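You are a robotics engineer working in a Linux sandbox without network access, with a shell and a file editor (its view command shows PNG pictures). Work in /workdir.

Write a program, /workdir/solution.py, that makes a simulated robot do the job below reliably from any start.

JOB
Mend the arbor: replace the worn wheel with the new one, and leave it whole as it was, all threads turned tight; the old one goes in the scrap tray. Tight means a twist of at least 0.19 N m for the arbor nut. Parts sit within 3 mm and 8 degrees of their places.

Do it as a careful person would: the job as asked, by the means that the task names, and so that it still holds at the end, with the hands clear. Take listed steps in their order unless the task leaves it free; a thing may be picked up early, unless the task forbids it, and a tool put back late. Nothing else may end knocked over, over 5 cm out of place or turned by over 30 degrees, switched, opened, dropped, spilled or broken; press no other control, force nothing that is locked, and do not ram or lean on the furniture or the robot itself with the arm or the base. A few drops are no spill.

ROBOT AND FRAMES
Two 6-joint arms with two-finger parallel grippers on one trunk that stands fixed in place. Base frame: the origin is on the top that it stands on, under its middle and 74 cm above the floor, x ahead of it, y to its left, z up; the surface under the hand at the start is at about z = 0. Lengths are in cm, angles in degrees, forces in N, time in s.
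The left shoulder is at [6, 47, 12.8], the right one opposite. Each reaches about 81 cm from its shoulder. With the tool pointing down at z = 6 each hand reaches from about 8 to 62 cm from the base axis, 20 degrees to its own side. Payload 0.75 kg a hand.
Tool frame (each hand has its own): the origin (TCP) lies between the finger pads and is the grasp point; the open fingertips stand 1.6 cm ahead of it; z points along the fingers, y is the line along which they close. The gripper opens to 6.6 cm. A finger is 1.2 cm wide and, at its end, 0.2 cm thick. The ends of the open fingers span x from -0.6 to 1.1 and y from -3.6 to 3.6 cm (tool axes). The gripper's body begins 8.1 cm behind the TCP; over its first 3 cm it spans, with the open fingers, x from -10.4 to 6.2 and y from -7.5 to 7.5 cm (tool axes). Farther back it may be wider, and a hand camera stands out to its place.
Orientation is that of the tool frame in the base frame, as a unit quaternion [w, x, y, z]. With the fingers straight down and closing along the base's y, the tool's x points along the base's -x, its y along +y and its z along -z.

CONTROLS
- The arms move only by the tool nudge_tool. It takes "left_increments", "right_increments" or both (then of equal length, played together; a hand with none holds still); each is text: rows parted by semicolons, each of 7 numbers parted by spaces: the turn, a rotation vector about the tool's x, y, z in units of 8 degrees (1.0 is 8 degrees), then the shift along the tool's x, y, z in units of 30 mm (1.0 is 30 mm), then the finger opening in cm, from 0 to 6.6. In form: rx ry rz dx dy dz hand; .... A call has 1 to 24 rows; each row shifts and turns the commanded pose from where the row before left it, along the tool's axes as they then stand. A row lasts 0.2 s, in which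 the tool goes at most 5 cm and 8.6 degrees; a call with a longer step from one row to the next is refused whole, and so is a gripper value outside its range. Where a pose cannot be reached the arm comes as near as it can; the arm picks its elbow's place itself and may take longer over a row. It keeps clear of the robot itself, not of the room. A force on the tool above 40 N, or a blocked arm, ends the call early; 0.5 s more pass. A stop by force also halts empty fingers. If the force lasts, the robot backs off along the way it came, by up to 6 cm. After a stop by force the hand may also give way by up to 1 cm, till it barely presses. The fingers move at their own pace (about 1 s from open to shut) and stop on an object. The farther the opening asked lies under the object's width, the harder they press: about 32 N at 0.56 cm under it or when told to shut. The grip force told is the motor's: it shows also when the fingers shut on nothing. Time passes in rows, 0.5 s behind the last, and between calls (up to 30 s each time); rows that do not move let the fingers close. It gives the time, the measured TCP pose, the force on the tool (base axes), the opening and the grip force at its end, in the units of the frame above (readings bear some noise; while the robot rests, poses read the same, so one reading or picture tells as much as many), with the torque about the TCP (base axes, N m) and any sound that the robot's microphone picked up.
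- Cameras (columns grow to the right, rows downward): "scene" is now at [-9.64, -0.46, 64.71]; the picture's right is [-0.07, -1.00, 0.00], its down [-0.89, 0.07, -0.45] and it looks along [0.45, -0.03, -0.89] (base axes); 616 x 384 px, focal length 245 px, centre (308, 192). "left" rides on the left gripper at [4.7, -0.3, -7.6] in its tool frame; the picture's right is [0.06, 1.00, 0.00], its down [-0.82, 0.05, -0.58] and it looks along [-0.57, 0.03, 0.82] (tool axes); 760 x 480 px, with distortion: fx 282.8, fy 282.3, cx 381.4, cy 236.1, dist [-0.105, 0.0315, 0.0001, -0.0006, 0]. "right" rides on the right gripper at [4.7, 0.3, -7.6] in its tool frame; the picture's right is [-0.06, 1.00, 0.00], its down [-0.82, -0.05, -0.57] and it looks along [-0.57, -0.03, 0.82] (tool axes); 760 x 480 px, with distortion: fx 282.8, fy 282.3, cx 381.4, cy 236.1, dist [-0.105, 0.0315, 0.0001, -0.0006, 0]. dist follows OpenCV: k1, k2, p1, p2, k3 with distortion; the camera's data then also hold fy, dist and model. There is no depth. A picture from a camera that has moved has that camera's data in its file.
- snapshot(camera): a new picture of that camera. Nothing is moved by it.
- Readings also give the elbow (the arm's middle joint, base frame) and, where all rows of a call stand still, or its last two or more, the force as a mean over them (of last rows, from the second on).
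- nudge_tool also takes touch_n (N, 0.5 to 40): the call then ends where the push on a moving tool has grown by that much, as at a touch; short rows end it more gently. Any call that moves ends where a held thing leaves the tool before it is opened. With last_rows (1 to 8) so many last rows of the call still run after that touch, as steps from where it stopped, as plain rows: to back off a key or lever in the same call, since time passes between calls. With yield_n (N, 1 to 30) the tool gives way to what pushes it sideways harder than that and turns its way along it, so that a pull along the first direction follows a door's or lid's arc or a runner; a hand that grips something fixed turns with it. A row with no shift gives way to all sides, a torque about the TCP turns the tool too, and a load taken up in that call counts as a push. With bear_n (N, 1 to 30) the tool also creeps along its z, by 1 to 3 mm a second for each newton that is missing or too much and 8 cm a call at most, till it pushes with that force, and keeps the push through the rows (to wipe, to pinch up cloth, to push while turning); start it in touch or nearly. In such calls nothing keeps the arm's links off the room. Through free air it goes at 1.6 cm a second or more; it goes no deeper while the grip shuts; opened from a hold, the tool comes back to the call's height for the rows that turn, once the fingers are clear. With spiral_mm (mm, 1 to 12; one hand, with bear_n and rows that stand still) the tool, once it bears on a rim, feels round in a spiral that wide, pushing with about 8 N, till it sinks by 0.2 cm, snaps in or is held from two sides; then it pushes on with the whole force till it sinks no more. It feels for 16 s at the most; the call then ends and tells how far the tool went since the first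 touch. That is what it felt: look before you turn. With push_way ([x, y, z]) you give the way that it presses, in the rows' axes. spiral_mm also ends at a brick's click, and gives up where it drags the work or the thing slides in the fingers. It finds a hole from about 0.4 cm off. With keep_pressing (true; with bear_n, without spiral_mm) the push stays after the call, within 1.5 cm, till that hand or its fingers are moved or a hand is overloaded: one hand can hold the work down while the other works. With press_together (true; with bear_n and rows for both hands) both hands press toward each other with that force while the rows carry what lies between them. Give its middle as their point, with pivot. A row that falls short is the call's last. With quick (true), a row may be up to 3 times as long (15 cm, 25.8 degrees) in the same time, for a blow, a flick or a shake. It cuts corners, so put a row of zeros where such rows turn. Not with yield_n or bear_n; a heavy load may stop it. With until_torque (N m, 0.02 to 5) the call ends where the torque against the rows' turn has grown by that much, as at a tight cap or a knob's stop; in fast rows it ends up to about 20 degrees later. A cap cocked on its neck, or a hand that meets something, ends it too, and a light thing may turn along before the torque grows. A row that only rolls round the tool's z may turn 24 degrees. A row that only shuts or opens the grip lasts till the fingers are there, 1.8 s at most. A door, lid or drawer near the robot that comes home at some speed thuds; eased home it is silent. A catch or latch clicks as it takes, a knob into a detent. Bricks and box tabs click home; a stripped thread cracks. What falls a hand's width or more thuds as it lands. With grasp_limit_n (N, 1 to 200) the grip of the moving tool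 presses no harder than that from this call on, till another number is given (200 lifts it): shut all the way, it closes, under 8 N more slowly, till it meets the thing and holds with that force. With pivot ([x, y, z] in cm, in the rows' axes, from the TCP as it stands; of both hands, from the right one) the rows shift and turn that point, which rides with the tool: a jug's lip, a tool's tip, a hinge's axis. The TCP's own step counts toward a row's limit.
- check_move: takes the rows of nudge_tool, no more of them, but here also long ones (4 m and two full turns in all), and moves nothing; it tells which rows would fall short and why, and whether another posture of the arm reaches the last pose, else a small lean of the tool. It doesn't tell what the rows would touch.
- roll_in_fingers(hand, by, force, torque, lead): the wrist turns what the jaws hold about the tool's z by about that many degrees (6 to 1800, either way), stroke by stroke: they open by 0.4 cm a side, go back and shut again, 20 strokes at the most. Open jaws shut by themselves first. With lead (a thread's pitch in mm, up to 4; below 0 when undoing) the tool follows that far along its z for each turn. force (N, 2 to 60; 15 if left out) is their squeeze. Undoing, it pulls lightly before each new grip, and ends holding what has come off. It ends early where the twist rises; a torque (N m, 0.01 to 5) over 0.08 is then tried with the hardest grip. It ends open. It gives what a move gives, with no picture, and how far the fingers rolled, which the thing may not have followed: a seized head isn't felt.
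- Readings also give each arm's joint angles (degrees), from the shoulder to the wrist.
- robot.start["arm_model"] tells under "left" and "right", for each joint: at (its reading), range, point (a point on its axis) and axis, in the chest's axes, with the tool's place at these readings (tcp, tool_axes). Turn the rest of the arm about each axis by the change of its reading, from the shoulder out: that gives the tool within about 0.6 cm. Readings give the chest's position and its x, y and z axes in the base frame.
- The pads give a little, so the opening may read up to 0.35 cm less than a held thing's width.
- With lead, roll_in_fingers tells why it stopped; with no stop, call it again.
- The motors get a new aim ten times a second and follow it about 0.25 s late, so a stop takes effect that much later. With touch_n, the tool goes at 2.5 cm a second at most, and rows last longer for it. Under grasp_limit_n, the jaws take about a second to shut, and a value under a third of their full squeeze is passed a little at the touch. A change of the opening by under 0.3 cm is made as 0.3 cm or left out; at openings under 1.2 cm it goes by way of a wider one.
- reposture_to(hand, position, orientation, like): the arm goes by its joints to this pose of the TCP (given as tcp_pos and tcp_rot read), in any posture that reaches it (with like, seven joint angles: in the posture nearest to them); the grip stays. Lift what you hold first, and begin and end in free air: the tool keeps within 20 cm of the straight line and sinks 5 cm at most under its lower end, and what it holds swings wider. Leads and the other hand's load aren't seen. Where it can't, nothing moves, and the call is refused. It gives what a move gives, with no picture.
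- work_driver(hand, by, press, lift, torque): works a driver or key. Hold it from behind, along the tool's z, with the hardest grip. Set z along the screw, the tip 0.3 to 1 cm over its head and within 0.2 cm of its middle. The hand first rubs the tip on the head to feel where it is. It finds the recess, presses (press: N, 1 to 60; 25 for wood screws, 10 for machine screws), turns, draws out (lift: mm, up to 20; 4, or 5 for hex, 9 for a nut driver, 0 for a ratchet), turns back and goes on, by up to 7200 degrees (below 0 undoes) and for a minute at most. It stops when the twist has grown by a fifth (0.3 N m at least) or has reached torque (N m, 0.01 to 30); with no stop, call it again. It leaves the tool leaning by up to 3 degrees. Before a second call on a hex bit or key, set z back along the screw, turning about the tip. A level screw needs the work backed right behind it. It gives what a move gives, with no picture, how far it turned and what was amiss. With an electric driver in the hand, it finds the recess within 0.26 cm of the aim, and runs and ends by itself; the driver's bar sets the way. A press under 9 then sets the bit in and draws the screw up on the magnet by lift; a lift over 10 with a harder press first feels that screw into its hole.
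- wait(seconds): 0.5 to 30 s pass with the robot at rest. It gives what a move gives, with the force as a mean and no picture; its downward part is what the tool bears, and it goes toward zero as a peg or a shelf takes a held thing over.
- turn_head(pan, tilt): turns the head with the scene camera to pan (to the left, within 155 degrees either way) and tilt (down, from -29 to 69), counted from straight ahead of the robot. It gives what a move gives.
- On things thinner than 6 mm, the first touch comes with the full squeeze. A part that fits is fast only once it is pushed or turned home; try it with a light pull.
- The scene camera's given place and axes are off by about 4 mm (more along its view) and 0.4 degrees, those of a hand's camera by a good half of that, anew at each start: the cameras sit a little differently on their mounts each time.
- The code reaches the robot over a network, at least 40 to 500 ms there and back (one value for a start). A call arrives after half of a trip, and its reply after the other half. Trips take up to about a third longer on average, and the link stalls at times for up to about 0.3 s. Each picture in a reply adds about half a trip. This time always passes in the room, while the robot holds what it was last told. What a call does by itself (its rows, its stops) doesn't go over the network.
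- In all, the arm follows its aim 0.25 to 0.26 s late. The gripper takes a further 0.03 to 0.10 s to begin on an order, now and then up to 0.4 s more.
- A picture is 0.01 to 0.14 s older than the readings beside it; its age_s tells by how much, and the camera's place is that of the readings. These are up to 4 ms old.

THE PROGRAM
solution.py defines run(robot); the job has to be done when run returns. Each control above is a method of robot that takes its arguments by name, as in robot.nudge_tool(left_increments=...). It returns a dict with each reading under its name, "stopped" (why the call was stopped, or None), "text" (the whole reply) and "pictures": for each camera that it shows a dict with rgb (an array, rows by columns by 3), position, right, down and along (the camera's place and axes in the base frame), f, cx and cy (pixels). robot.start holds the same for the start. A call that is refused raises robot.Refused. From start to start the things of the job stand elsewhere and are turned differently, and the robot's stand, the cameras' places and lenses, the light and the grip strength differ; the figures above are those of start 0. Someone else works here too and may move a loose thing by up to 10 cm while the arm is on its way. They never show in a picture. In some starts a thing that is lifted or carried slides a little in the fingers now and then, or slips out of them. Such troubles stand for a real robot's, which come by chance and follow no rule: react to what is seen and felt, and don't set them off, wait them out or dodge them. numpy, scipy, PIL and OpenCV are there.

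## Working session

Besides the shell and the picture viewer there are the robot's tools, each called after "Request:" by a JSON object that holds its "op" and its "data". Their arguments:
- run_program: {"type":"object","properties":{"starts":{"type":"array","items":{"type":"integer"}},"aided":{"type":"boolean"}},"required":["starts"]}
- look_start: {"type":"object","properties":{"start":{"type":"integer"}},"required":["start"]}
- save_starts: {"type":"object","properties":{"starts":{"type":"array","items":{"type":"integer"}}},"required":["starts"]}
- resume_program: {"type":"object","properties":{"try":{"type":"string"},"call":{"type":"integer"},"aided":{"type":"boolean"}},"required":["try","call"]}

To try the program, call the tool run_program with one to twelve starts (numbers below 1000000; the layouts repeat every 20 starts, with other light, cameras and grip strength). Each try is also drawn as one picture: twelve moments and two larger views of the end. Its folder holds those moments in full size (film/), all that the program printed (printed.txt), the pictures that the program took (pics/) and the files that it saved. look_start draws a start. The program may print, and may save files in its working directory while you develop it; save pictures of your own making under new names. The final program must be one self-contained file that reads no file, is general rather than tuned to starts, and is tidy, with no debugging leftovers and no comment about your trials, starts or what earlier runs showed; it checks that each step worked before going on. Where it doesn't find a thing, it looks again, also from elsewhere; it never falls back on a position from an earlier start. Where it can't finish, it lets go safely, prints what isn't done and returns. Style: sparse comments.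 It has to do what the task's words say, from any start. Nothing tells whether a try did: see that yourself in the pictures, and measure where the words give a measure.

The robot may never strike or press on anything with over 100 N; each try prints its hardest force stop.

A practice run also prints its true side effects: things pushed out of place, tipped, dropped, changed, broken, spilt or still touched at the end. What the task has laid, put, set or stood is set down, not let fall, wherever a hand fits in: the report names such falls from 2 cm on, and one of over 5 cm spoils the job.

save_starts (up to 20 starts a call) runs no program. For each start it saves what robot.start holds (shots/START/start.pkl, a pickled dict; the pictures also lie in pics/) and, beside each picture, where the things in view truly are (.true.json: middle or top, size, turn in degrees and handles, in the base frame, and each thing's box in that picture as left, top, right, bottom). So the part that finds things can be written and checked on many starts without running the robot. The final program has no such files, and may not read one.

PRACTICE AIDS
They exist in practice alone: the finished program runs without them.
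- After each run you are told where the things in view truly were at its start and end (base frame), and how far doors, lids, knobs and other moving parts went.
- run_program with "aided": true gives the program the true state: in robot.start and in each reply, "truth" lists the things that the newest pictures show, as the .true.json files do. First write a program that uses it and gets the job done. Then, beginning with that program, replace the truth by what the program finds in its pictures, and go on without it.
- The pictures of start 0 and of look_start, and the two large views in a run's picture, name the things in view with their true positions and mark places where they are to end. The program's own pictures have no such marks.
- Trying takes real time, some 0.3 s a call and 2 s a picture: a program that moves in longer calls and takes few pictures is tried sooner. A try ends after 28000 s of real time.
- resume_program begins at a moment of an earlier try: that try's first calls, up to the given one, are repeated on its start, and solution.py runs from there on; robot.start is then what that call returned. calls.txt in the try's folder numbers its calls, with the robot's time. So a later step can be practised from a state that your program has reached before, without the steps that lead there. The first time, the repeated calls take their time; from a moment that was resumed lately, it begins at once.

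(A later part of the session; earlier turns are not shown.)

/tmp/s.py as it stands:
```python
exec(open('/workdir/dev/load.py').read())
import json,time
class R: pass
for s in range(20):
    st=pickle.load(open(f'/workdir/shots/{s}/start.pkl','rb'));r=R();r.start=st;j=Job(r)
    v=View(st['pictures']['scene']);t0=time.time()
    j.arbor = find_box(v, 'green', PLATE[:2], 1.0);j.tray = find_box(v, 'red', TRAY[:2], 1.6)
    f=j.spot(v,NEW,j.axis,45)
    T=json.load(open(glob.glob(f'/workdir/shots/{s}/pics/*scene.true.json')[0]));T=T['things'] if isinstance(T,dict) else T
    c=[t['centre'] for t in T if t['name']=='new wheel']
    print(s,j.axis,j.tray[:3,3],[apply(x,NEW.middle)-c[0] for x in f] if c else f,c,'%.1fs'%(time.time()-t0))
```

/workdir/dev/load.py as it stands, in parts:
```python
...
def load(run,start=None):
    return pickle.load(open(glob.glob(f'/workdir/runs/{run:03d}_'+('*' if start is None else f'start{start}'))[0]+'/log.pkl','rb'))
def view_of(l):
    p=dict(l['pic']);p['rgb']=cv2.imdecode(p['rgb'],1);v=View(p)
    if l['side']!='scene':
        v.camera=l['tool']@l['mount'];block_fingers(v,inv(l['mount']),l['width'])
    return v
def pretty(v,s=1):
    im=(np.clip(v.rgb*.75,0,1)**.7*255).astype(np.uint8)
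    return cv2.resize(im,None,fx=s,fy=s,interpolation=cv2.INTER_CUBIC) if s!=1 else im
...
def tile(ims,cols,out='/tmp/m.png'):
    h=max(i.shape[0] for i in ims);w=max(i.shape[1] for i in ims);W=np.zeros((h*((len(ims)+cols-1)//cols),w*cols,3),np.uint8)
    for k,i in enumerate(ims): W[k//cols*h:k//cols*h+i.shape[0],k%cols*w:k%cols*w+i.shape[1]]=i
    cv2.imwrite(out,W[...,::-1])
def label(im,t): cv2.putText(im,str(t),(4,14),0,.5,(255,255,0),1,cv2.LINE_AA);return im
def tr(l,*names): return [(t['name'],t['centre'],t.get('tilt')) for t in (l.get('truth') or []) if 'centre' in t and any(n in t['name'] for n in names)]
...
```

```bash
cd /workdir && grep -n "nut_lifts\|undo_nut\|draw_off nut\|STEP 2\|STEP 3" runs/022_start*/debug.txt | cut -c1-190; 
```

```text
runs/022_start1/debug.txt:25:STEP 2 take the nut off
runs/022_start1/debug.txt:41:    nut_lifts  -> False #121 t166 [ 0.01  0.06 13.2 ] z [0.2 0.4] yaw 85 F [ 2.4 -4.6 -1.2] T [0.33, 0.12, -0.01] w 3.71 g 32.2
runs/022_start1/debug.txt:43:    nut_lifts  -> False #129 t178 [ 0.01  0.05 13.14] z [0.  0.4] yaw 85 F [ 1.8 -4.9 -1.7] T [0.08, 0.04, -0.04] w 3.63 g 32.6
runs/022_start1/debug.txt:45:    nut_lifts  -> False #137 t189 [-0.    0.15 13.19] z [-0.2  0.3] yaw 86 F [ 3.1 -5.   0.3] T [0.28, 0.15, -0.03] w 3.55 g 32.1
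runs/022_start1/debug.txt:47:    nut_lifts  -> False #145 t200 [-0.1  -0.   13.26] z [-0.  -0.1] yaw 85 F [  5.4 -16.6  -0.7] T [0.16, 0.04, 0.04] w 3.55 g 31.9
runs/022_start1/debug.txt:49:    nut_lifts  -> False #153 t212 [-0.01  0.02 13.33] z [0.4 0.3] yaw 85 F [ 2.1 -3.5 -2.3] T [0.18, 0.12, -0.01] w 3.55 g 32.0
runs/022_start1/debug.txt:51:    nut_lifts  -> True #162 t225 [-0.1   0.01 13.96] z [ 0.  -0.2] yaw 85 F [ 0.8 -0.6 -6. ] T [-0.23, -0.17, -0.01] w 3.55 g 31.0
runs/022_start1/debug.txt:52:    undo_nut  #162 t225 [-0.1   0.01 13.96] z [ 0.  -0.2] yaw 85 F [ 0.8 -0.6 -6. ] T [-0.23, -0.17, -0.01] w 3.55 g 31.0
runs/022_start1/debug.txt:60:STEP 3 take the flange off
runs/022_start13/debug.txt:25:STEP 2 take the nut off
runs/022_start13/debug.txt:41:    nut_lifts  -> False #116 t211 [-0.01  0.08 13.3 ] z [0.7 0.4] yaw 85 F [ 1.2 -2.1 -5.9] T [-0.14, 0.0, -0.01] w 3.56 g 31.5
runs/022_start13/debug.txt:43:    nut_lifts  -> True #125 t227 [-0.04 -0.01 14.18] z [0.1 0.1] yaw 85 F [ 2.4 -7.1 -7.8] T [-0.25, -0.05, 0.04] w 3.56 g 31.7
runs/022_start13/debug.txt:44:    undo_nut  #125 t227 [-0.04 -0.01 14.18] z [0.1 0.1] yaw 85 F [ 2.4 -7.1 -7.8] T [-0.25, -0.05, 0.04] w 3.56 g 31.7
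runs/022_start13/debug.txt:52:STEP 3 take the flange off
runs/022_start2/debug.txt:25:STEP 2 take the nut off
runs/022_start2/debug.txt:41:    nut_lifts  -> False #117 t161 [-0.03 -0.08 13.16] z [0.5 0. ] yaw 84 F [ 5.1 -7.8  0.2] T [0.3, 0.16, -0.02] w 3.55 g 32.5
runs/022_start2/debug.txt:43:    nut_lifts  -> False #124 t171 [-0.01 -0.09 13.32] z [0.1 0.3] yaw 85 F [ 2.6 -8.3 -2.9] T [-0.25, -0.02, 0.0] w 3.56 g 29.7
runs/022_start2/debug.txt:45:    nut_lifts  -> False #132 t182 [-0.06 -0.01 13.02] z [-0.2  0.1] yaw 85 F [  5.6 -14.8   0.1] T [-0.07, 0.11, 0.02] w 3.55 g 32.7
runs/022_start2/debug.txt:48:  !! undo_nut  the nut left the fingers
runs/022_start2/debug.txt:58:    nut_lifts  -> False #160 t216 [-0.06  0.02 13.81] z [-0.2 -0.2] yaw 86 F [ 2.1 -4.1 -4.3] T [-0.16, -0.17, 0.01] w 3.55 g 32.6
runs/022_start2/debug.txt:60:    nut_lifts  -> False #168 t227 [-0.03 -0.05 13.21] z [ 0.2 -0. ] yaw 85 F [  4.6 -11.9  -0.1] T [0.2, 0.11, -0.01] w 3.62 g 32.3
runs/022_start2/debug.txt:62:    nut_lifts  -> False #176 t239 [-0.04 -0.07 13.28] z [-0.3  0.4] yaw 86 F [ 4.3 -7.6 -1.8] T [-0.21, -0.15, -0.03] w 3.56 g 30.7
runs/022_start2/debug.txt:64:    nut_lifts  -> True #185 t252 [-0.06  0.02 14.02] z [ 0.3 -0.1] yaw 85 F [ 1.5 -3.  -6.6] T [-0.2, -0.12, -0.01] w 3.62 g 32.5
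runs/022_start2/debug.txt:65:    undo_nut  #185 t252 [-0.06  0.02 14.02] z [ 0.3 -0.1] yaw 85 F [ 1.5 -3.  -6.6] T [-0.2, -0.12, -0.01] w 3.62 g 32.5
runs/022_start2/debug.txt:73:STEP 3 take the flange off
runs/022_start4/debug.txt:25:STEP 2 take the nut off
runs/022_start4/debug.txt:41:    nut_lifts  -> False #119 t160 [-0.01  0.1  13.04] z [-0.6  0.5] yaw 86 F [ 3.6 -6.2  0. ] T [0.23, 0.07, 0.0] w 3.55 g 31.8
runs/022_start4/debug.txt:43:    nut_lifts  -> False #127 t172 [ 0.    0.07 13.15] z [0.3 0.7] yaw 85 F [ 2.9 -7.3  0.8] T [0.15, 0.17, -0.03] w 3.57 g 30.4
runs/022_start4/debug.txt:45:    nut_lifts  -> False #134 t182 [-0.02 -0.03 13.28] z [0.3 0.4] yaw 85 F [  6.2 -11.5   0.2] T [0.12, 0.15, 0.0] w 3.55 g 31.9
runs/022_start4/debug.txt:47:    nut_lifts  -> False #140 t192 [-0.03  0.08 13.09] z [0.5 0.1] yaw 85 F [ 3.1 -4.   2.3] T [0.26, 0.25, 0.01] w 3.55 g 30.1
runs/022_start4/debug.txt:49:    nut_lifts  -> False #148 t203 [-0.01 -0.   13.13] z [-0.1  0.3] yaw 85 F [ 4.8 -7.5  0.2] T [-0.03, 0.07, 0.03] w 3.57 g 30.4
runs/022_start4/debug.txt:52:    nut_lifts  -> False #154 t213 [-0.03 -0.12 13.13] z [0.1 0.1] yaw 85 F [ 2.8 -5.2  4.1] T [0.14, 0.28, -0.01] w 3.57 g 29.8
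runs/022_start4/debug.txt:54:    nut_lifts  -> False #159 t222 [-0.06  0.03 13.12] z [-0.3  0.2] yaw 85 F [ 1.  -0.9 -5.3] T [-0.08, -0.15, -0.06] w 3.57 g 31.1
runs/022_start4/debug.txt:56:    nut_lifts  -> False #167 t233 [ 0.    0.11 13.36] z [-0.1  0.8] yaw 85 F [-0.8  1.8 -3.5] T [0.22, 0.13, 0.01] w 3.57 g 30.3
runs/022_start4/debug.txt:58:    nut_lifts  -> False #175 t244 [-0.06  0.02 13.54] z [-0.   0.3] yaw 85 F [ 4.1 -7.6 -4. ] T [0.05, -0.02, -0.02] w 3.63 g 32.2
runs/022_start4/debug.txt:61:    nut_lifts  -> False #183 t256 [ 0.05  0.81 13.34] z [-0.9  2. ] yaw 85 F [-2.3  3.8  1. ] T [-0.12, -0.11, -0.02] w 3.57 g 30.0
runs/022_start4/debug.txt:63:    nut_lifts  -> False #190 t266 [-0.04 -0.1  13.38] z [-0.3  0. ] yaw 85 F [ 3.3 -7.2 -4.1] T [-0.22, -0.14, -0.04] w 3.7 g 32.8
runs/022_start4/debug.txt:65:    nut_lifts  -> False #198 t277 [-0.02 -0.   13.32] z [ 0.  -0.3] yaw 85 F [  6.  -10.8  -0.7] T [0.17, 0.1, 0.02] w 3.72 g 32.4
runs/022_start4/debug.txt:67:    nut_lifts  -> False #205 t288 [-0.02  0.05 13.18] z [-0.4 -0. ] yaw 86 F [ 3.5 -7.1  1.8] T [0.23, 0.0, -0.03] w 3.7 g 31.9
runs/022_start4/debug.txt:69:    nut_lifts  -> False #213 t299 [-0.01  0.21 13.33] z [-0.1  0.9] yaw 85 F [-3.1  8.4 -1. ] T [0.31, 0.13, -0.09] w 3.57 g 29.2
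runs/022_start4/debug.txt:72:    nut_lifts  -> False #221 t311 [-0.01 -0.12 13.35] z [-0.1 -0.3] yaw 86 F [ 3.1 -3.6  3.2] T [0.18, 0.14, 0.01] w 3.55 g 29.8
runs/022_start4/debug.txt:74:    nut_lifts  -> False #229 t322 [-0.06  0.03 13.25] z [0.1 0.4] yaw 85 F [ 0.6 -1.5 -6.3] T [-0.17, -0.06, 0.01] w 3.57 g 30.8
runs/022_start4/debug.txt:76:    nut_lifts  -> False #237 t333 [-0.05 -0.01 13.08] z [0.2 0.3] yaw 85 F [  5.  -10.2   0. ] T [0.16, 0.18, -0.01] w 3.63 g 32.7
runs/022_start4/debug.txt:78:    nut_lifts  -> False #245 t345 [-0.    0.19 13.1 ] z [-0.6  0.7] yaw 85 F [-0.2 -1.1 -0.1] T [0.3, 0.1, -0.05] w 3.55 g 32.1
runs/022_start4/debug.txt:79:  !! undo_nut  the nut does not come off
runs/022_start7/debug.txt:25:STEP 2 take the nut off
runs/022_start7/debug.txt:41:    nut_lifts  -> True #123 t179 [-0.03  0.04 14.33] z [ 0.1 -0.2] yaw 85 F [-0.6 -4.2 -5.8] T [-0.16, -0.1, 0.0] w 3.7 g 33.2
runs/022_start7/debug.txt:42:    undo_nut  #123 t179 [-0.03  0.04 14.33] z [ 0.1 -0.2] yaw 85 F [-0.6 -4.2 -5.8] T [-0.16, -0.1, 0.0] w 3.7 g 33.2
runs/022_start7/debug.txt:50:STEP 3 take the flange off
runs/022_start9/debug.txt:31:STEP 2 take the nut off
runs/022_start9/debug.txt:47:    nut_lifts  -> False #133 t199 [-0.01  0.02 13.27] z [-0.4  0.1] yaw 85 F [ 1.5 -1.4  0. ] T [0.06, -0.1, -0.03] w 3.71 g 32.0
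runs/022_start9/debug.txt:49:    nut_lifts  -> False #139 t210 [-0.03  0.08 13.02] z [-0.1  0.1] yaw 86 F [ 3.4 -5.3  2.7] T [0.29, -0.03, -0.04] w 3.71 g 32.2
runs/022_start9/debug.txt:51:    nut_lifts  -> False #147 t222 [-0.02  0.05 12.96] z [-0.1  0.8] yaw 85 F [-0.9  0.7 -3.3] T [-0.09, 0.03, -0.06] w 3.71 g 33.1
runs/022_start9/debug.txt:53:    nut_lifts  -> False #155 t234 [-0.07  0.   12.87] z [-0.1  0.3] yaw 86 F [ 3.9 -6.1 -6.1] T [-0.21, -0.17, -0.02] w 3.71 g 32.2
runs/022_start9/debug.txt:55:    nut_lifts  -> False #163 t246 [-0.02  0.   13.37] z [0.  0.4] yaw 85 F [ 2.2 -3.4 -4.4] T [-0.01, 0.06, 0.01] w 3.67 g 32.0
runs/022_start9/debug.txt:58:  !! undo_nut  the nut left the fingers
runs/022_start9/debug.txt:69:  !! undo_nut  the nut left the fingers
runs/022_start9/debug.txt:80:    nut_lifts  -> False #213 t309 [ 0.04  0.89 13.46] z [-0.6  1.6] yaw 85 F [-1.3  3.5  0. ] T [-0.17, -0.11, 0.04] w 3.54 g 30.0
runs/022_start9/debug.txt:82:    nut_lifts  -> True #222 t322 [-0.01  0.05 13.91] z [-0.2  0.3] yaw 85 F [ 0.2 -3.  -7.3] T [-0.17, -0.04, 0.04] w 3.71 g 32.3
runs/022_start9/debug.txt:83:    undo_nut  #222 t322 [-0.01  0.05 13.91] z [-0.2  0.3] yaw 85 F [ 0.2 -3.  -7.3] T [-0.17, -0.04, 0.04] w 3.71 g 32.3
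runs/022_start9/debug.txt:91:STEP 3 take the flange off
```

```bash
cd /workdir && awk '/STEP 4/,/STEP 5/' runs/022_start2/debug.txt | cut -c1-230; grep -n "STEP\|!!\|trying" runs/022_start2/debug.txt
```

```text
STEP 4 take the blue wheel off
      sighted L18 [-0.06 -0.01  0.03] [-0.02 -0.02 -0.04]
      sighted L19 [ 0.05  0.02 -0.04] [0.17 0.04 0.04]
    reach_down blue wheel #219 t296 [ 0.05 -0.02  9.73] z [0.2 0. ] yaw -0 F [ 2.7 -4.9 -1.7] T [0.14, 0.15, -0.05] w 6.6 g 0.0
    close_on blue wheel #220 t298 [ 0.09 -0.05  9.75] z [ 0.3 -0.1] yaw -0 F [ 4.6 -8.5  0.3] T [0.17, 0.2, -0.03] w 5.7 g 33.1
    draw_off  #221 t301 [-0.13  0.16 16.38] z [-0.4  0.2] yaw -0 F [-0.1  0.3 -5.2] T [-0.15, -0.18, 0.03] w 5.7 g 32.5
      free_place L19 [-10.   20.5   0. ] 0 lean 0
      find_held L20 blue wheel [0.4  0.01 1.97] slant 1.0
      >> #225 stopped in row 7 (left hand): touch
    set_down  #227 t311 [-10.09  20.99   6.28] z [-0.5  0.8] yaw 1 F [ 0.3  0.2 -6.2] T [-0.18, -0.05, 0.05] w 6.6 g 0.0
    park  #227 t311 [-10.09  20.99   6.28] z [-0.5  0.8] yaw 1 F [ 0.3  0.2 -6.2] T [-0.18, -0.05, 0.05] w 6.6 g 0.0
STATE 4 227
STEP 5 take the spacer off
1:STEP 0 find the arbor
12:STEP 1 take the cap off
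25:STEP 2 take the nut off
48:  !! undo_nut  the nut left the fingers
50:the nut left the fingers; trying again
73:STEP 3 take the flange off
85:STEP 4 take the blue wheel off
97:STEP 5 take the spacer off
109:STEP 6 put the worn wheel in the tray
124:STEP 7 put the new wheel on
141:STEP 8 put the spacer on
157:STEP 9 put the blue wheel on
166:  !! slide_on  the blue wheel left the fingers
168:  !! put_on blue wheel the blue wheel left the fingers
170:the blue wheel left the fingers; trying again
244:STEP 10 put the flange on
263:STEP 11 put the nut on
293:STEP 12 put the cap on
```

```bash
cd /workdir && sed -n 157,244p runs/022_start2/debug.txt | cut -c1-250; sed -n 25,66p runs/022_start2/debug.txt | cut -c1-200
```

```text
STEP 9 put the blue wheel on
      best_grasp L36 blue wheel [-0.  0.]
      find_lying L37 blue wheel 2.36 c0.43 [-10.14  20.63   0.64] t0/-11
      find_lying L38 blue wheel 2.28 c0.46 [-10.17  20.62   0.66] t0/-28
    approach blue wheel #318 t437 [-10.09  20.71   4.12] z [-0.3 -0.3] yaw -0 F [-0.4 -0.9  3.6] T [0.22, 0.12, -0.04] w 6.6 g 0.1
    close_on blue wheel #325 t445 [-10.19  20.63   2.04] z [0. 0.] yaw -1 F [-1.2  2.4  6. ] T [-0.12, 0.01, 0.0] w 5.69 g 32.5
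    pick blue wheel #326 t446 [-10.12  20.8    5.41] z [0.2 0.1] yaw 0 F [-0.3 -0.1 -6.5] T [-0.15, -0.17, -0.03] w 5.69 g 32.4
    fetch blue wheel #326 t446 [-10.12  20.8    5.41] z [0.2 0.1] yaw 0 F [-0.3 -0.1 -6.5] T [-0.15, -0.17, -0.03] w 5.69 g 32.4
      >> #327 stopped in row 9 (left hand): the held thing left the tool; the commanded pose is now the measured one
  !! slide_on  the blue wheel left the fingers
     #327 t449 [-4.73  9.3  12.47] z [-0.3  0.3] yaw 1 F [-1.5  2.4 -1.3] T [-0.11, -0.13, 0.02] w 5.0 g 0.0
  !! put_on blue wheel the blue wheel left the fingers
     #327 t449 [-4.73  9.3  12.47] z [-0.3  0.3] yaw 1 F [-1.5  2.4 -1.3] T [-0.11, -0.13, 0.02] w 5.0 g 0.0
the blue wheel left the fingers; trying again
      sighted L39 [-0.04 -0.05 -0.02] [ 0.08 -0.05  0.06]
      height_on_shaft L39 blue wheel None
      sighted L40 [ 0.03  0.03 -0.04] [ 0.06  0.05 -0.  ]
      height_on_shaft L40 blue wheel None
      find_lying L41 cap 1.89 c0.84 [ 0.51 13.24  0.55] t0/-133
      find_lying L41 nut 1.08 c0.28 [-6.07 13.26  1.1 ] t0/145
      find_lying L41 flange 1.61 c0.98 [ 0.64 20.68  0.51] t0/-170
      find_lying L41 worn wheel 2.30 c0.21 [  1.07 -20.52   0.77] t1/-92
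      find_lying L41 blue wheel 1.82 c0.69 [-5.9  13.08  2.18] t24/-101 | 1.76 c0.69 [-5.84 13.08  2.22] t18/-152 | 1.74 c0.69 [-5.9  13.07  2.18] t26/-93
      best_grasp L41 blue wheel [79.  0.]
      find_lying L42 blue wheel 2.08 c0.40 [-5.91 13.25  2.01] t26/-103 | 2.05 c0.40 [-5.89 13.22  2.08] t27/-112 | 1.55 c0.33 [-6.19 12.91  1.53] t18/42
      find_lying L43 blue wheel 1.50 c0.44 [-5.97 13.09  2.17] t29/-112 | 1.31 c0.37 [-6.28 13.09  1.59] t18/7
    approach blue wheel #339 t468 [-5.9  13.3   6.54] z [ 0.1 -0.3] yaw 76 F [ 0.4 -1.1  2.5] T [0.17, 0.1, 0.02] w 6.6 g 0.0
    search blue wheel #339 t468 [-5.9  13.3   6.54] z [ 0.1 -0.3] yaw 76 F [ 0.4 -1.1  2.5] T [0.17, 0.1, 0.02] w 6.6 g 0.0
    recover blue wheel #339 t468 [-5.9  13.3   6.54] z [ 0.1 -0.3] yaw 76 F [ 0.4 -1.1  2.5] T [0.17, 0.1, 0.02] w 6.6 g 0.0
      best_grasp L43 blue wheel [ 68. -24.]
      find_lying L44 blue wheel 1.57 c0.50 [-5.55 13.37  1.52] t10/139 | 1.56 c0.51 [-5.92 13.5   1.53] t9/-1 | 1.42 c0.50 [-5.92 13.09  1.91] t21/-107
      best_grasp L44 blue wheel [-41. -12.]
      find_lying L45 blue wheel 1.55 c0.36 [-5.69 12.69  2.55] t43/130 | 1.47 c0.36 [-5.69 12.72  2.61] t44/137 | 1.40 c0.43 [-5.96 12.68  1.48] t15/16
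      best_grasp L45 blue wheel [-50. -12.]
      find_lying L46 blue wheel 2.05 c0.45 [-5.9  12.82  1.77] t5/37 | 1.55 c0.38 [-5.71 12.69  2.27] t38/125
      best_grasp L46 blue wheel [-0.  0.]
      find_lying L47 blue wheel 1.97 c0.41 [-5.81 13.01  2.1 ] t27/174 | 1.49 c0.35 [-6.07 13.32  1.58] t20/-58
      best_grasp L47 blue wheel [ -6. -24.]
      find_lying L48 blue wheel 1.32 c0.50 [-5.79 12.96  1.83] t22/162 | 1.31 c0.42 [-4.32 12.97  0.78] t0/82 | 1.27 c0.44 [-5.23 12.96  1.87] t20/-176
      find_lying L49 blue wheel 1.24 c0.53 [-5.45 13.03  1.68] t14/-124 | 1.22 c0.41 [-4.3  12.02  0.87] t0/153 | 1.03 c0.53 [-5.89 12.95  1.81] t19/165
      best_grasp L49 blue wheel [ 56. -12.]
      find_lying L50 blue wheel 1.31 c0.43 [-6.14 13.22  1.44] t15/7 | 1.30 c0.44 [-6.03 13.37  1.44] t15/-13
    approach blue wheel #353 t493 [-6.44 11.6   9.09] z [ 6.2 10. ] yaw 56 F [-2.4  7.  -1.6] T [-0.18, -0.13, -0.06] w 6.6 g 0.0
      find_lying L51 cap 1.86 c0.80 [ 0.46 13.2   0.59] t0/-165
      find_lying L51 nut 0.93 c0.25 [-5.94 13.17  1.13] t0/-6
      find_lying L51 flange 1.65 c0.98 [ 0.69 20.72  0.22] t0/14
      find_lying L51 worn wheel 1.78 c0.16 [  0.98 -20.25   1.03] t0/-84
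      find_lying L51 blue wheel 1.90 c0.70 [-5.9  13.08  2.1 ] t33/144 | 1.88 c0.71 [-5.83 13.02  1.89] t9/123 | 1.87 c0.68 [-5.78 13.06  2.2 ] t24/177
      best_grasp L51 blue wheel [-36. -12.]
      find_lying L52 blue wheel 1.40 c0.41 [-5.68 13.13  1.54] t15/-97 | 1.37 c0.37 [-5.69 12.81  2.58] t34/130
      best_grasp L52 blue wheel [ 83. -12.]
      find_lying L53 blue wheel 1.38 c0.43 [-5.73 13.27  1.48] t15/149 | 1.30 c0.44 [-6.17 13.33  1.47] t15/18
      best_grasp L53 blue wheel [-31. -12.]
      find_lying L54 blue wheel 1.50 c0.43 [-5.63 13.07  1.45] t15/-102 | 1.32 c0.38 [-5.64 12.78  2.39] t35/143
      best_grasp L54 blue wheel [ 78. -12.]
      find_lying L55 blue wheel 1.44 c0.42 [-5.63 13.3   1.36] t16/157 | 1.33 c0.44 [-6.11 13.24  1.54] t14/19 | 1.30 c0.42 [-5.68 13.2   1.47] t15/144
      best_grasp L55 blue wheel [-23. -12.]
      find_lying L56 blue wheel 1.73 c0.44 [-5.52 12.81  1.62] t12/139 | 1.44 c0.42 [-5.82 12.67  1.4 ] t15/44 | 1.30 c0.38 [-5.63 12.85  2.43] t35/152
      find_lying L57 blue wheel 1.10 c0.43 [-5.72 12.61  1.94] t17/121 | 1.06 c0.39 [-5.68 12.68  2.36] t34/136 | 1.06 c0.40 [-5.72 12.7   2.3 ] t45/127
    approach blue wheel #367 t526 [-5.75 13.38  4.96] z [ 8.9 -7.8] yaw -41 F [ 0.6 -0.8  4.2] T [0.14, 0.13, 0.04] w 6.6 g 0.0
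    search blue wheel #367 t526 [-5.75 13.38  4.96] z [ 8.9 -7.8] yaw -41 F [ 0.6 -0.8  4.2] T [0.14, 0.13, 0.04] w 6.6 g 0.0
    close_on blue wheel #370 t532 [-5.69 12.92  2.75] z [  6.4 -10.1] yaw -59 F [-1.2 -0.9  5.6] T [0.28, 0.09, -0.04] w 5.64 g 32.4
    pick blue wheel #371 t534 [-5.91 12.82  6.13] z [  5.9 -10.1] yaw -59 F [ 1.1 -1.2 -6.9] T [-0.19, -0.18, -0.01] w 5.64 g 32.5
      find_held L58 blue wheel [0.72 0.04 1.12] slant 12.8
      free_place L58 [-14.5  10.    0. ] 0 lean -13
      find_held L59 blue wheel [0.73 0.04 1.12] slant 13.1
      >> #376 stopped in row 8 (left hand): touch
    set_down  #378 t544 [-15.11  10.28   6.16] z [13.   0.8] yaw 0 F [ 0.4  0.6 -5.4] T [-0.22, -0.02, -0.1] w 6.6 g 0.1
    park  #378 t544 [-15.11  10.28   6.16] z [13.   0.8] yaw 0 F [ 0.4  0.6 -5.4] T [-0.22, -0.02, -0.1] w 6.6 g 0.1
      best_grasp L59 blue wheel [-0.  0.]
      find_lying L60 blue wheel 2.39 c0.43 [-14.31  10.05   0.69] t2/-39 | 2.39 c0.42 [-14.32  10.05   0.71] t2/6 | 2.39 c0.43 [-14.31  10.05   0.68] t2/-36
      find_lying L61 blue wheel 2.19 c0.46 [-14.31  10.02   0.62] t0/-50 | 1.50 c0.42 [-14.58  10.11   1.32] t11/-70 | 1.38 c0.40 [-14.7   10.08   1.51] t12/-43
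    approach blue wheel #382 t548 [-14.19  10.09   4.19] z [-0.   0.3] yaw -0 F [ 0.1 -1.7  3.7] T [0.2, 0.1, 0.05] w 6.6 g 0.1
    close_on blue wheel #385 t554 [-14.37  10.16   1.76] z [0.  0.4] yaw -0 F [ 0.8  0.2 10.8] T [0.23, 0.22, -0.04] w 5.65 g 32.0
    pick blue wheel #386 t555 [-14.38  10.16   5.14] z [-0.2  0.8] yaw -0 F [-0.7  0.1 -6.1] T [-0.2, -0.1, -0.04] w 5.65 g 32.2
      find_held L62 blue wheel [0.3  0.02 1.71] slant 1.1
    fetch blue wheel #387 t555 [-14.38  10.16   5.14] z [-0.2  0.8] yaw -0 F [-0.7  0.1 -6.1] T [-0.2, -0.1, -0.04] w 5.65 g 32.2
      find_held L63 blue wheel [0.3  0.02 1.71] slant 1.1
      sighted L63 [ 0.04 -0.03  0.04] [-0.08  0.15  0.16]
      >> #395 stopped in row 3 (left hand): touch
      >> #396 the left tool went since the first touch: [0.02, -0.07, -1.95] / stopped in row 2 (left hand): it sank and bears again, or is held from two sides; the commanded pose is now the measured one
    slide_on  #397 t573 [-0.04 -0.11  9.61] z [ 0.1 -0.3] yaw -0 F [ 3.7 -8.1  6. ] T [0.38, 0.11, -0.01] w 5.65 g 32.4
    slide_down  #397 t573 [-0.04 -0.11  9.61] z [ 0.1 -0.3] yaw -0 F [ 3.7 -8.1  6. ] T [0.38, 0.11, -0.01] w 5.65 g 32.4
      sighted L64 [-0.    0.1  -0.03] [-0.37 -0.16 -0.06]
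      height_on_shaft L64 blue wheel 0.04
    put_on blue wheel #401 t575 [ 0.02  0.02 11.54] z [ 0.4 -0. ] yaw -0 F [ 4.  -9.8  0.7] T [0.15, 0.15, 0.01] w 6.6 g 0.1
STATE 9 401
STEP 10 put the flange on
STEP 2 take the nut off
      sighted L9 [ 0.03 -0.01 -0.02] [-0.02  0.18 -0.02]
      sighted L10 [-0.01 -0.    0.02] [ 0.07 -0.13  0.  ]
    reach_down nut #38 t41 [ 0.05 -0.02 12.13] z [-0.4 -0.2] yaw 0 F [ 0.  -1.6  3.9] T [0.21, 0.06, -0.02] w 5.3 g 0.1
    close_on nut #42 t46 [-0.04 -0.01 12.1 ] z [-0.1  0.6] yaw -125 F [ 3.5 -5.4 -0.7] T [0.24, 0.2, -0.04] w 3.55 g 32.2
    close_on nut #47 t57 [-0.12 -0.12 12.03] z [-0.3 -0. ] yaw -126 F [-0.6 -0.2  3. ] T [0.19, -0.1, -0.07] w 3.62 g 32.3
    close_on nut #52 t66 [-0.14 -0.11 12.33] z [0.3 0.5] yaw -126 F [ 0.1 -1.4 -1.5] T [0.01, 0.1, -0.03] w 3.6 g 32.1
    close_on nut #59 t76 [ 0.16  0.27 12.1 ] z [-0.1  0.7] yaw -125 F [ 2.9 -4.5  0.3] T [0.04, -0.04, 0.0] w 3.59 g 32.5
    close_on nut #66 t86 [ 0.03  0.08 12.35] z [-0.   0.4] yaw -125 F [-0.2 -2.2  0. ] T [-0.23, -0.1, -0.01] w 3.69 g 33.0
    close_on nut #73 t96 [ 0.06  0.14 12.18] z [-0.4  0.6] yaw -124 F [ 4.4 -7.8  0.5] T [0.11, -0.03, 0.01] w 3.67 g 32.5
    close_on nut #80 t106 [-0.04  0.01 12.65] z [0.3 0.1] yaw -125 F [  5.2 -11.1   0.4] T [-0.05, 0.22, -0.06] w 3.71 g 33.1
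    close_on nut #87 t116 [ 0.06  0.16 12.73] z [0.1 0.5] yaw -125 F [ 2.1 -3.2  0.6] T [-0.1, -0.06, -0.01] w 3.71 g 32.7
    close_on nut #94 t126 [ 0.03  0.1  12.66] z [-0.4  0.4] yaw -125 F [-2.   1.7 -2.3] T [-0.19, -0.17, -0.02] w 3.64 g 32.3
    close_on nut #101 t136 [-0.02 -0.02 13.12] z [-0.3  0. ] yaw -125 F [-0.4 -0.4  0.4] T [-0.23, 0.0, 0.03] w 3.62 g 32.7
    close_on nut #108 t147 [-0.01  0.04 12.82] z [-0.1  0.4] yaw -125 F [ 4.4 -7.1  0.6] T [-0.14, -0.19, -0.01] w 3.64 g 32.2
    close_on nut #115 t157 [-0.15 -0.26 13.15] z [-0.  -0.1] yaw -125 F [ 2.1 -6.   0.2] T [0.21, 0.0, 0.0] w 3.67 g 32.2
    nut_lifts  -> False #117 t161 [-0.03 -0.08 13.16] z [0.5 0. ] yaw 84 F [ 5.1 -7.8  0.2] T [0.3, 0.16, -0.02] w 3.55 g 32.5
    close_on nut #122 t168 [-0.03  0.02 13.19] z [-0.2  0.2] yaw -125 F [ 0.1 -0.5  0.5] T [0.04, 0.12, -0.02] w 3.64 g 32.2
    nut_lifts  -> False #124 t171 [-0.01 -0.09 13.32] z [0.1 0.3] yaw 85 F [ 2.6 -8.3 -2.9] T [-0.25, -0.02, 0.0] w 3.56 g 29.7
    close_on nut #130 t179 [ 0.  -0.  12.9] z [-0.1  0.3] yaw -125 F [-1.3  0.5 -0.5] T [-0.2, -0.15, 0.01] w 3.55 g 32.2
    nut_lifts  -> False #132 t182 [-0.06 -0.01 13.02] z [-0.2  0.1] yaw 85 F [  5.6 -14.8   0.1] T [-0.07, 0.11, 0.02] w 3.55 g 32.7
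    close_on nut #138 t190 [ 0.01  0.06 13.16] z [-0.1  0.6] yaw -125 F [ 4.2 -7.2  0. ] T [0.08, 0.2, 0.01] w 3.55 g 32.6
      >> #139 stopped in row 10 (left hand): the held thing left the tool; the commanded pose is now the measured one
  !! undo_nut  the nut left the fingers
     #139 t193 [-1.83 -1.87 13.71] z [ 0.1 -2.3] yaw 58 F [ 0.4 -0.5  1.4] T [0.0, 0.01, 0.0] w 2.94 g 0.1
the nut left the fingers; trying again
      sighted L11 [-0.   -0.    0.02] [-0.09  0.11  0.  ]
      height_on_shaft L11 nut 1.14
    recover nut #143 t198 [ 0.23  0.01 16.68] z [-0.2  0.4] yaw 0 F [ 3.3 -7.2  0.1] T [-0.08, -0.01, -0.02] w 6.6 g 0.1
      sighted L12 [0.01 0.   0.01] [0.03 0.1  0.14]
      sighted L13 [0.   0.01 0.  ] [-0.06  0.   -0.12]
    reach_down nut #152 t206 [ 0.02  0.01 13.31] z [ 0. -0.] yaw 0 F [-4.   7.3 -1.6] T [-0.01, 0.07, -0.03] w 5.3 g 0.0
    close_on nut #158 t212 [-0.02 -0.02 13.61] z [ 0.3 -0.3] yaw -125 F [-1.4  4.3  0.8] T [0.03, 0.05, -0.06] w 3.55 g 32.0
    nut_lifts  -> False #160 t216 [-0.06  0.02 13.81] z [-0.2 -0.2] yaw 86 F [ 2.1 -4.1 -4.3] T [-0.16, -0.17, 0.01] w 3.55 g 32.6
    close_on nut #166 t224 [-0.08 -0.05 13.06] z [-0.2  0.2] yaw -125 F [ 0.4 -0.5 -0.3] T [-0.04, -0.11, 0.02] w 3.63 g 32.0
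    nut_lifts  -> False #168 t227 [-0.03 -0.05 13.21] z [ 0.2 -0. ] yaw 85 F [  4.6 -11.9  -0.1] T [0.2, 0.11, -0.01] w 3.62 g 32.3
    close_on nut #174 t235 [-0.   -0.01 13.29] z [0.1 0.1] yaw -125 F [ 1.7 -4.2  0.7] T [0.0, -0.04, 0.0] w 3.56 g 31.4
    nut_lifts  -> False #176 t239 [-0.04 -0.07 13.28] z [-0.3  0.4] yaw 86 F [ 4.3 -7.6 -1.8] T [-0.21, -0.15, -0.03] w 3.56 g 30.7
    close_on nut #182 t246 [-0.01  0.08 13.02] z [0.  0.1] yaw -125 F [  6.2 -12.8   0.7] T [0.15, 0.14, -0.02] w 3.63 g 32.0
    nut_lifts  -> True #185 t252 [-0.06  0.02 14.02] z [ 0.3 -0.1] yaw 85 F [ 1.5 -3.  -6.6] T [-0.2, -0.12, -0.01] w 3.62 g 32.5
    undo_nut  #185 t252 [-0.06  0.02 14.02] z [ 0.3 -0.1] yaw 85 F [ 1.5 -3.  -6.6] T [-0.2, -0.12, -0.01] w 3.62 g 32.5
    draw_off  #186 t253 [-0.09  0.04 16.68] z [0.1 0. ] yaw 85 F [-1.3  0.  -5.6] T [-0.18, -0.16, -0.01] w 3.62 g 31.8
```

```bash
cd /workdir && cat > /tmp/v.py <<'E'
exec(open('/workdir/dev/load.py').read())
L=load(22,2)
ims=[label(pretty(view_of(L[i])),i) for i in (41,42,43,46,50,57)]
for i in (41,43,57,60): print(i,tr(L[i],'blue','nut'))
tile(ims,2)
E
python3 /tmp/v.py
```

```text
41 [('blue wheel', [21.1, 17.9, 2.2], 0), ('arbor nut', [20.0, 17.9, 0.8], 0)]
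43 [('blue wheel', [21.1, 17.9, 2.2], 0), ('arbor nut', [20.0, 17.9, 0.8], 0)]
57 [('blue wheel', [21.1, 17.9, 2.2], 0), ('arbor nut', [20.0, 17.9, 0.8], 0)]
60 [('blue wheel', [12.7, 14.9, 0.7], 0), ('arbor nut', [20.1, 18.0, 0.8], 0)]
```

View /tmp/m.png

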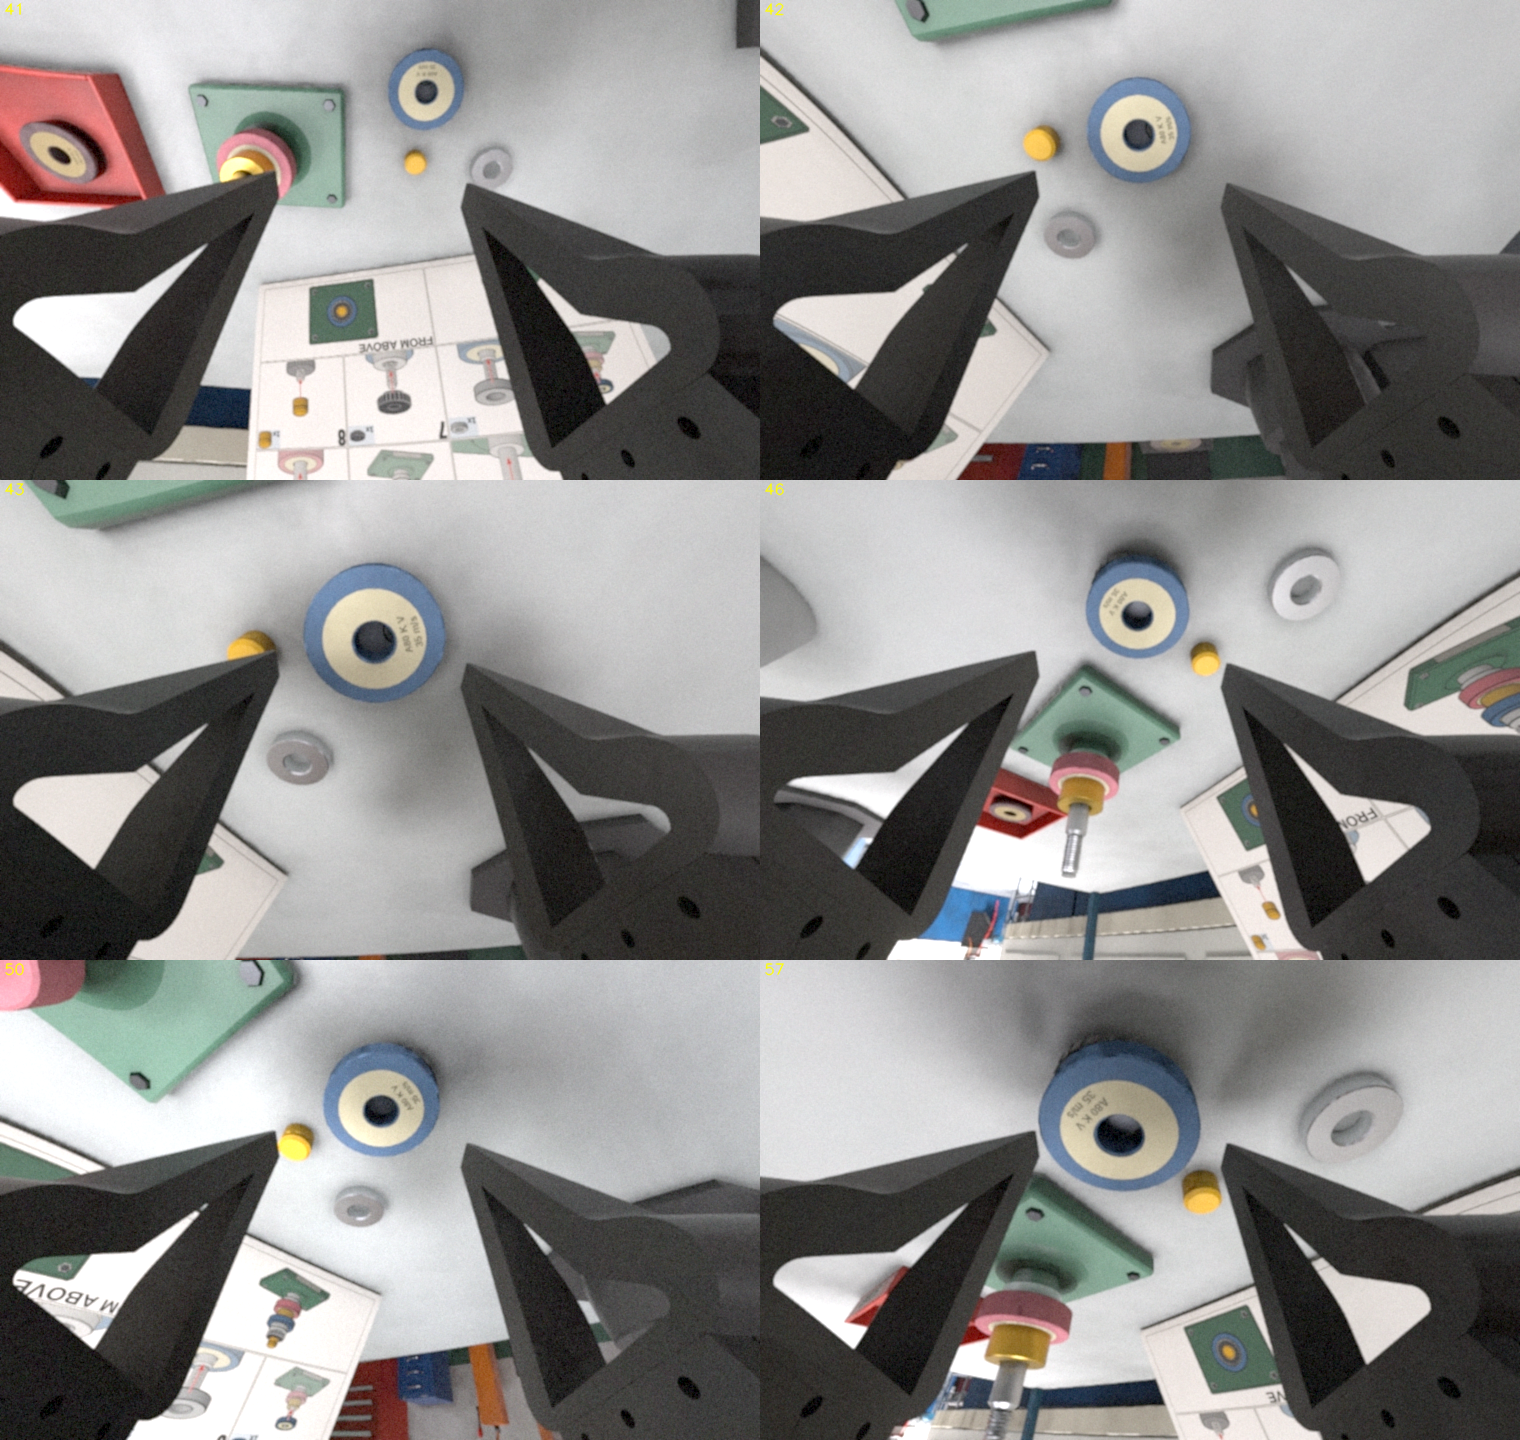

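```bash
cd /workdir && for s in 1 2 7 9 13; do echo "== $s"; awk '/STEP 12/,0' runs/022_start$s/debug.txt | tail -n +9 | cut -c1-260; done
```

```text
== 1
      find_held L48 cap [0.4  0.01 1.93] slant 0.5
      sighted L48 [-0.09 -0.04  0.  ] [ 0.12 -0.24 -0.06]
      >> #451 stopped in row 2 (left hand): touch
      >> #452 the left tool went since the first touch: [-0.02, 0.06, -0.09] / heard: snap / stopped in row 2 (left hand): it sank and bears again, or is held from two sides; the commanded pose is now the measured one
    slide_on  #453 t672 [ 0.02 -0.09 13.88] z [-0.3  0.1] yaw 0 F [-2.6  7.3 -5.3] T [-0.3, -0.2, 0.05] w 1.91 g 33.2
    slide_down  #453 t672 [ 0.02 -0.09 13.88] z [-0.3  0.1] yaw 0 F [-2.6  7.3 -5.3] T [-0.3, -0.2, 0.05] w 1.91 g 33.2
      >> #454 stopped in row 15 (left hand): touch
    press_cap  #455 t680 [ 0.04 -0.1  13.51] z [ 0.5 -1.7] yaw -0 F [-2.8  6.  25.7] T [0.29, 0.19, -0.03] w 1.87 g 33.4
      sighted L49 [0.01 0.06 0.01] [-0.24 -0.02 -0.  ]
      height_on_shaft L49 cap 0.07
    put_on cap #459 t682 [ 0.06  0.06 14.68] z [-0.1 -0.3] yaw -0 F [ 1.1 -3.3  1.4] T [0.24, 0.0, 0.02] w 3.47 g 0.0
STATE 12 459
== 2
      find_held L75 cap [0.24 0.01 2.09] slant 0.3
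      sighted L75 [-0.08 -0.02  0.02] [ 0.08 -0.13 -0.06]
      >> #554 stopped in row 7 (left hand): touch
    slide_on  #554 t810 [-0.14 -0.08 14.57] z [-0.2  0.3] yaw -0 F [-2.   4.7 -2.9] T [-0.17, -0.19, 0.02] w 1.9 g 33.3
    slide_down  #554 t810 [-0.14 -0.08 14.57] z [-0.2  0.3] yaw -0 F [-2.   4.7 -2.9] T [-0.17, -0.19, 0.02] w 1.9 g 33.3
      >> #555 heard: snap / stopped in row 19 (left hand): touch
    press_cap  #555 t815 [-0.08 -0.05 13.88] z [ 0.5 -1.2] yaw -0 F [ 2.4 -4.4  4.6] T [0.3, 0.08, -0.04] w 1.9 g 32.3
      sighted L76 [ 0.01  0.03 -0.02] [ 0.05 -0.08  0.  ]
      height_on_shaft L76 cap 0.09
    put_on cap #559 t818 [ 0.05  0.15 16.11] z [ 0.5 -0.3] yaw 0 F [-4.4  7.3 -2.1] T [-0.26, -0.06, 0.01] w 3.5 g 0.1
STATE 12 559
== 7
      find_held L48 cap [0.14 0.   1.88] slant 0.3
      sighted L48 [-0.   -0.01  0.01] [ 0.01  0.09 -0.01]
      >> #383 stopped in row 6 (left hand): touch
    slide_on  #383 t621 [-0.13 -0.01 14.44] z [0.3 0.2] yaw -0 F [-2.   1.  -2.2] T [-0.23, -0.03, -0.01] w 1.91 g 24.7
    slide_down  #383 t621 [-0.13 -0.01 14.44] z [0.3 0.2] yaw -0 F [-2.   1.  -2.2] T [-0.23, -0.03, -0.01] w 1.91 g 24.7
      >> #384 heard: snap / stopped in row 20 (left hand): touch
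    press_cap  #384 t626 [-0.09 -0.06 13.47] z [ 0.2 -0.9] yaw -0 F [ 0.7 -1.3  0.9] T [0.2, 0.14, 0.03] w 1.89 g 32.8
      sighted L49 [ 0.01  0.05 -0.01] [-0.04 -0.15 -0.11]
      height_on_shaft L49 cap 0.11
    put_on cap #388 t629 [-0.08  0.08 15.79] z [ 0.3 -0.1] yaw -0 F [-4.3  6.9 -1.2] T [-0.17, 0.0, -0.01] w 3.49 g 0.0
STATE 12 388
== 9
      find_held L60 cap [0.24 0.01 1.87] slant 1.0
      sighted L60 [-0.09  0.04 -0.03] [-0.01 -0.37 -0.25]
      >> #546 stopped in row 7 (left hand): touch
      >> #547 the left tool went since the first touch: [-0.08, 0.0, -0.74] / stopped in row 2 (left hand): it sank and bears again, or is held from two sides; the commanded pose is now the measured one
    slide_on  #548 t833 [-0.11  0.06 13.95] z [-0.1  0.2] yaw 0 F [-4.4  8.8 -2.9] T [-0.14, -0.12, -0.04] w 1.87 g 33.2
    slide_down  #548 t833 [-0.11  0.06 13.95] z [-0.1  0.2] yaw 0 F [-4.4  8.8 -2.9] T [-0.14, -0.12, -0.04] w 1.87 g 33.2
      >> #549 heard: snap / stopped in row 16 (left hand): touch
    press_cap  #549 t837 [-0.08  0.06 13.5 ] z [ 0.2 -0.8] yaw -0 F [-2.3  5.6 -5.8] T [-0.16, -0.27, 0.01] w 1.87 g 32.8
      sighted L61 [0.09 0.02 0.05] [-0.04 -0.11  0.36]
      height_on_shaft L61 cap 0.07
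    put_on cap #553 t840 [ 0.32  0.04 15.89] z [ 0.2 -0. ] yaw 1 F [ 3.3 -7.8  0.7] T [0.12, 0.12, -0.01] w 3.47 g 0.1
STATE 12 553
== 13
      find_held L50 cap [0.27 0.01 1.81] slant 0.3
      sighted L50 [ 0.01  0.01 -0.01] [-0.17 -0.21 -0.05]
      >> #412 stopped in row 7 (left hand): touch
    slide_on  #412 t764 [-0.05  0.08 14.34] z [0.2 0.3] yaw -0 F [-1.1  2.  -3.4] T [-0.23, 0.0, 0.0] w 1.87 g 33.1
    slide_down  #412 t764 [-0.05  0.08 14.34] z [0.2 0.3] yaw -0 F [-1.1  2.  -3.4] T [-0.23, 0.0, 0.0] w 1.87 g 33.1
      >> #413 heard: snap / stopped in row 19 (left hand): touch
    press_cap  #413 t769 [ 0.    0.02 13.49] z [-0.  -0.2] yaw 0 F [-1.7  2.7 -5.6] T [-0.37, -0.14, 0.02] w 1.87 g 32.9
      sighted L51 [ 0.   -0.02 -0.02] [ 0.15  0.07 -0.04]
      height_on_shaft L51 cap 0.1
    put_on cap #417 t774 [ 0.04 -0.23 16.1 ] z [ 0.  -0.4] yaw 0 F [ 3.8 -8.9  1.1] T [0.14, 0.12, 0.02] w 3.49 g 0.1
STATE 12 417
```

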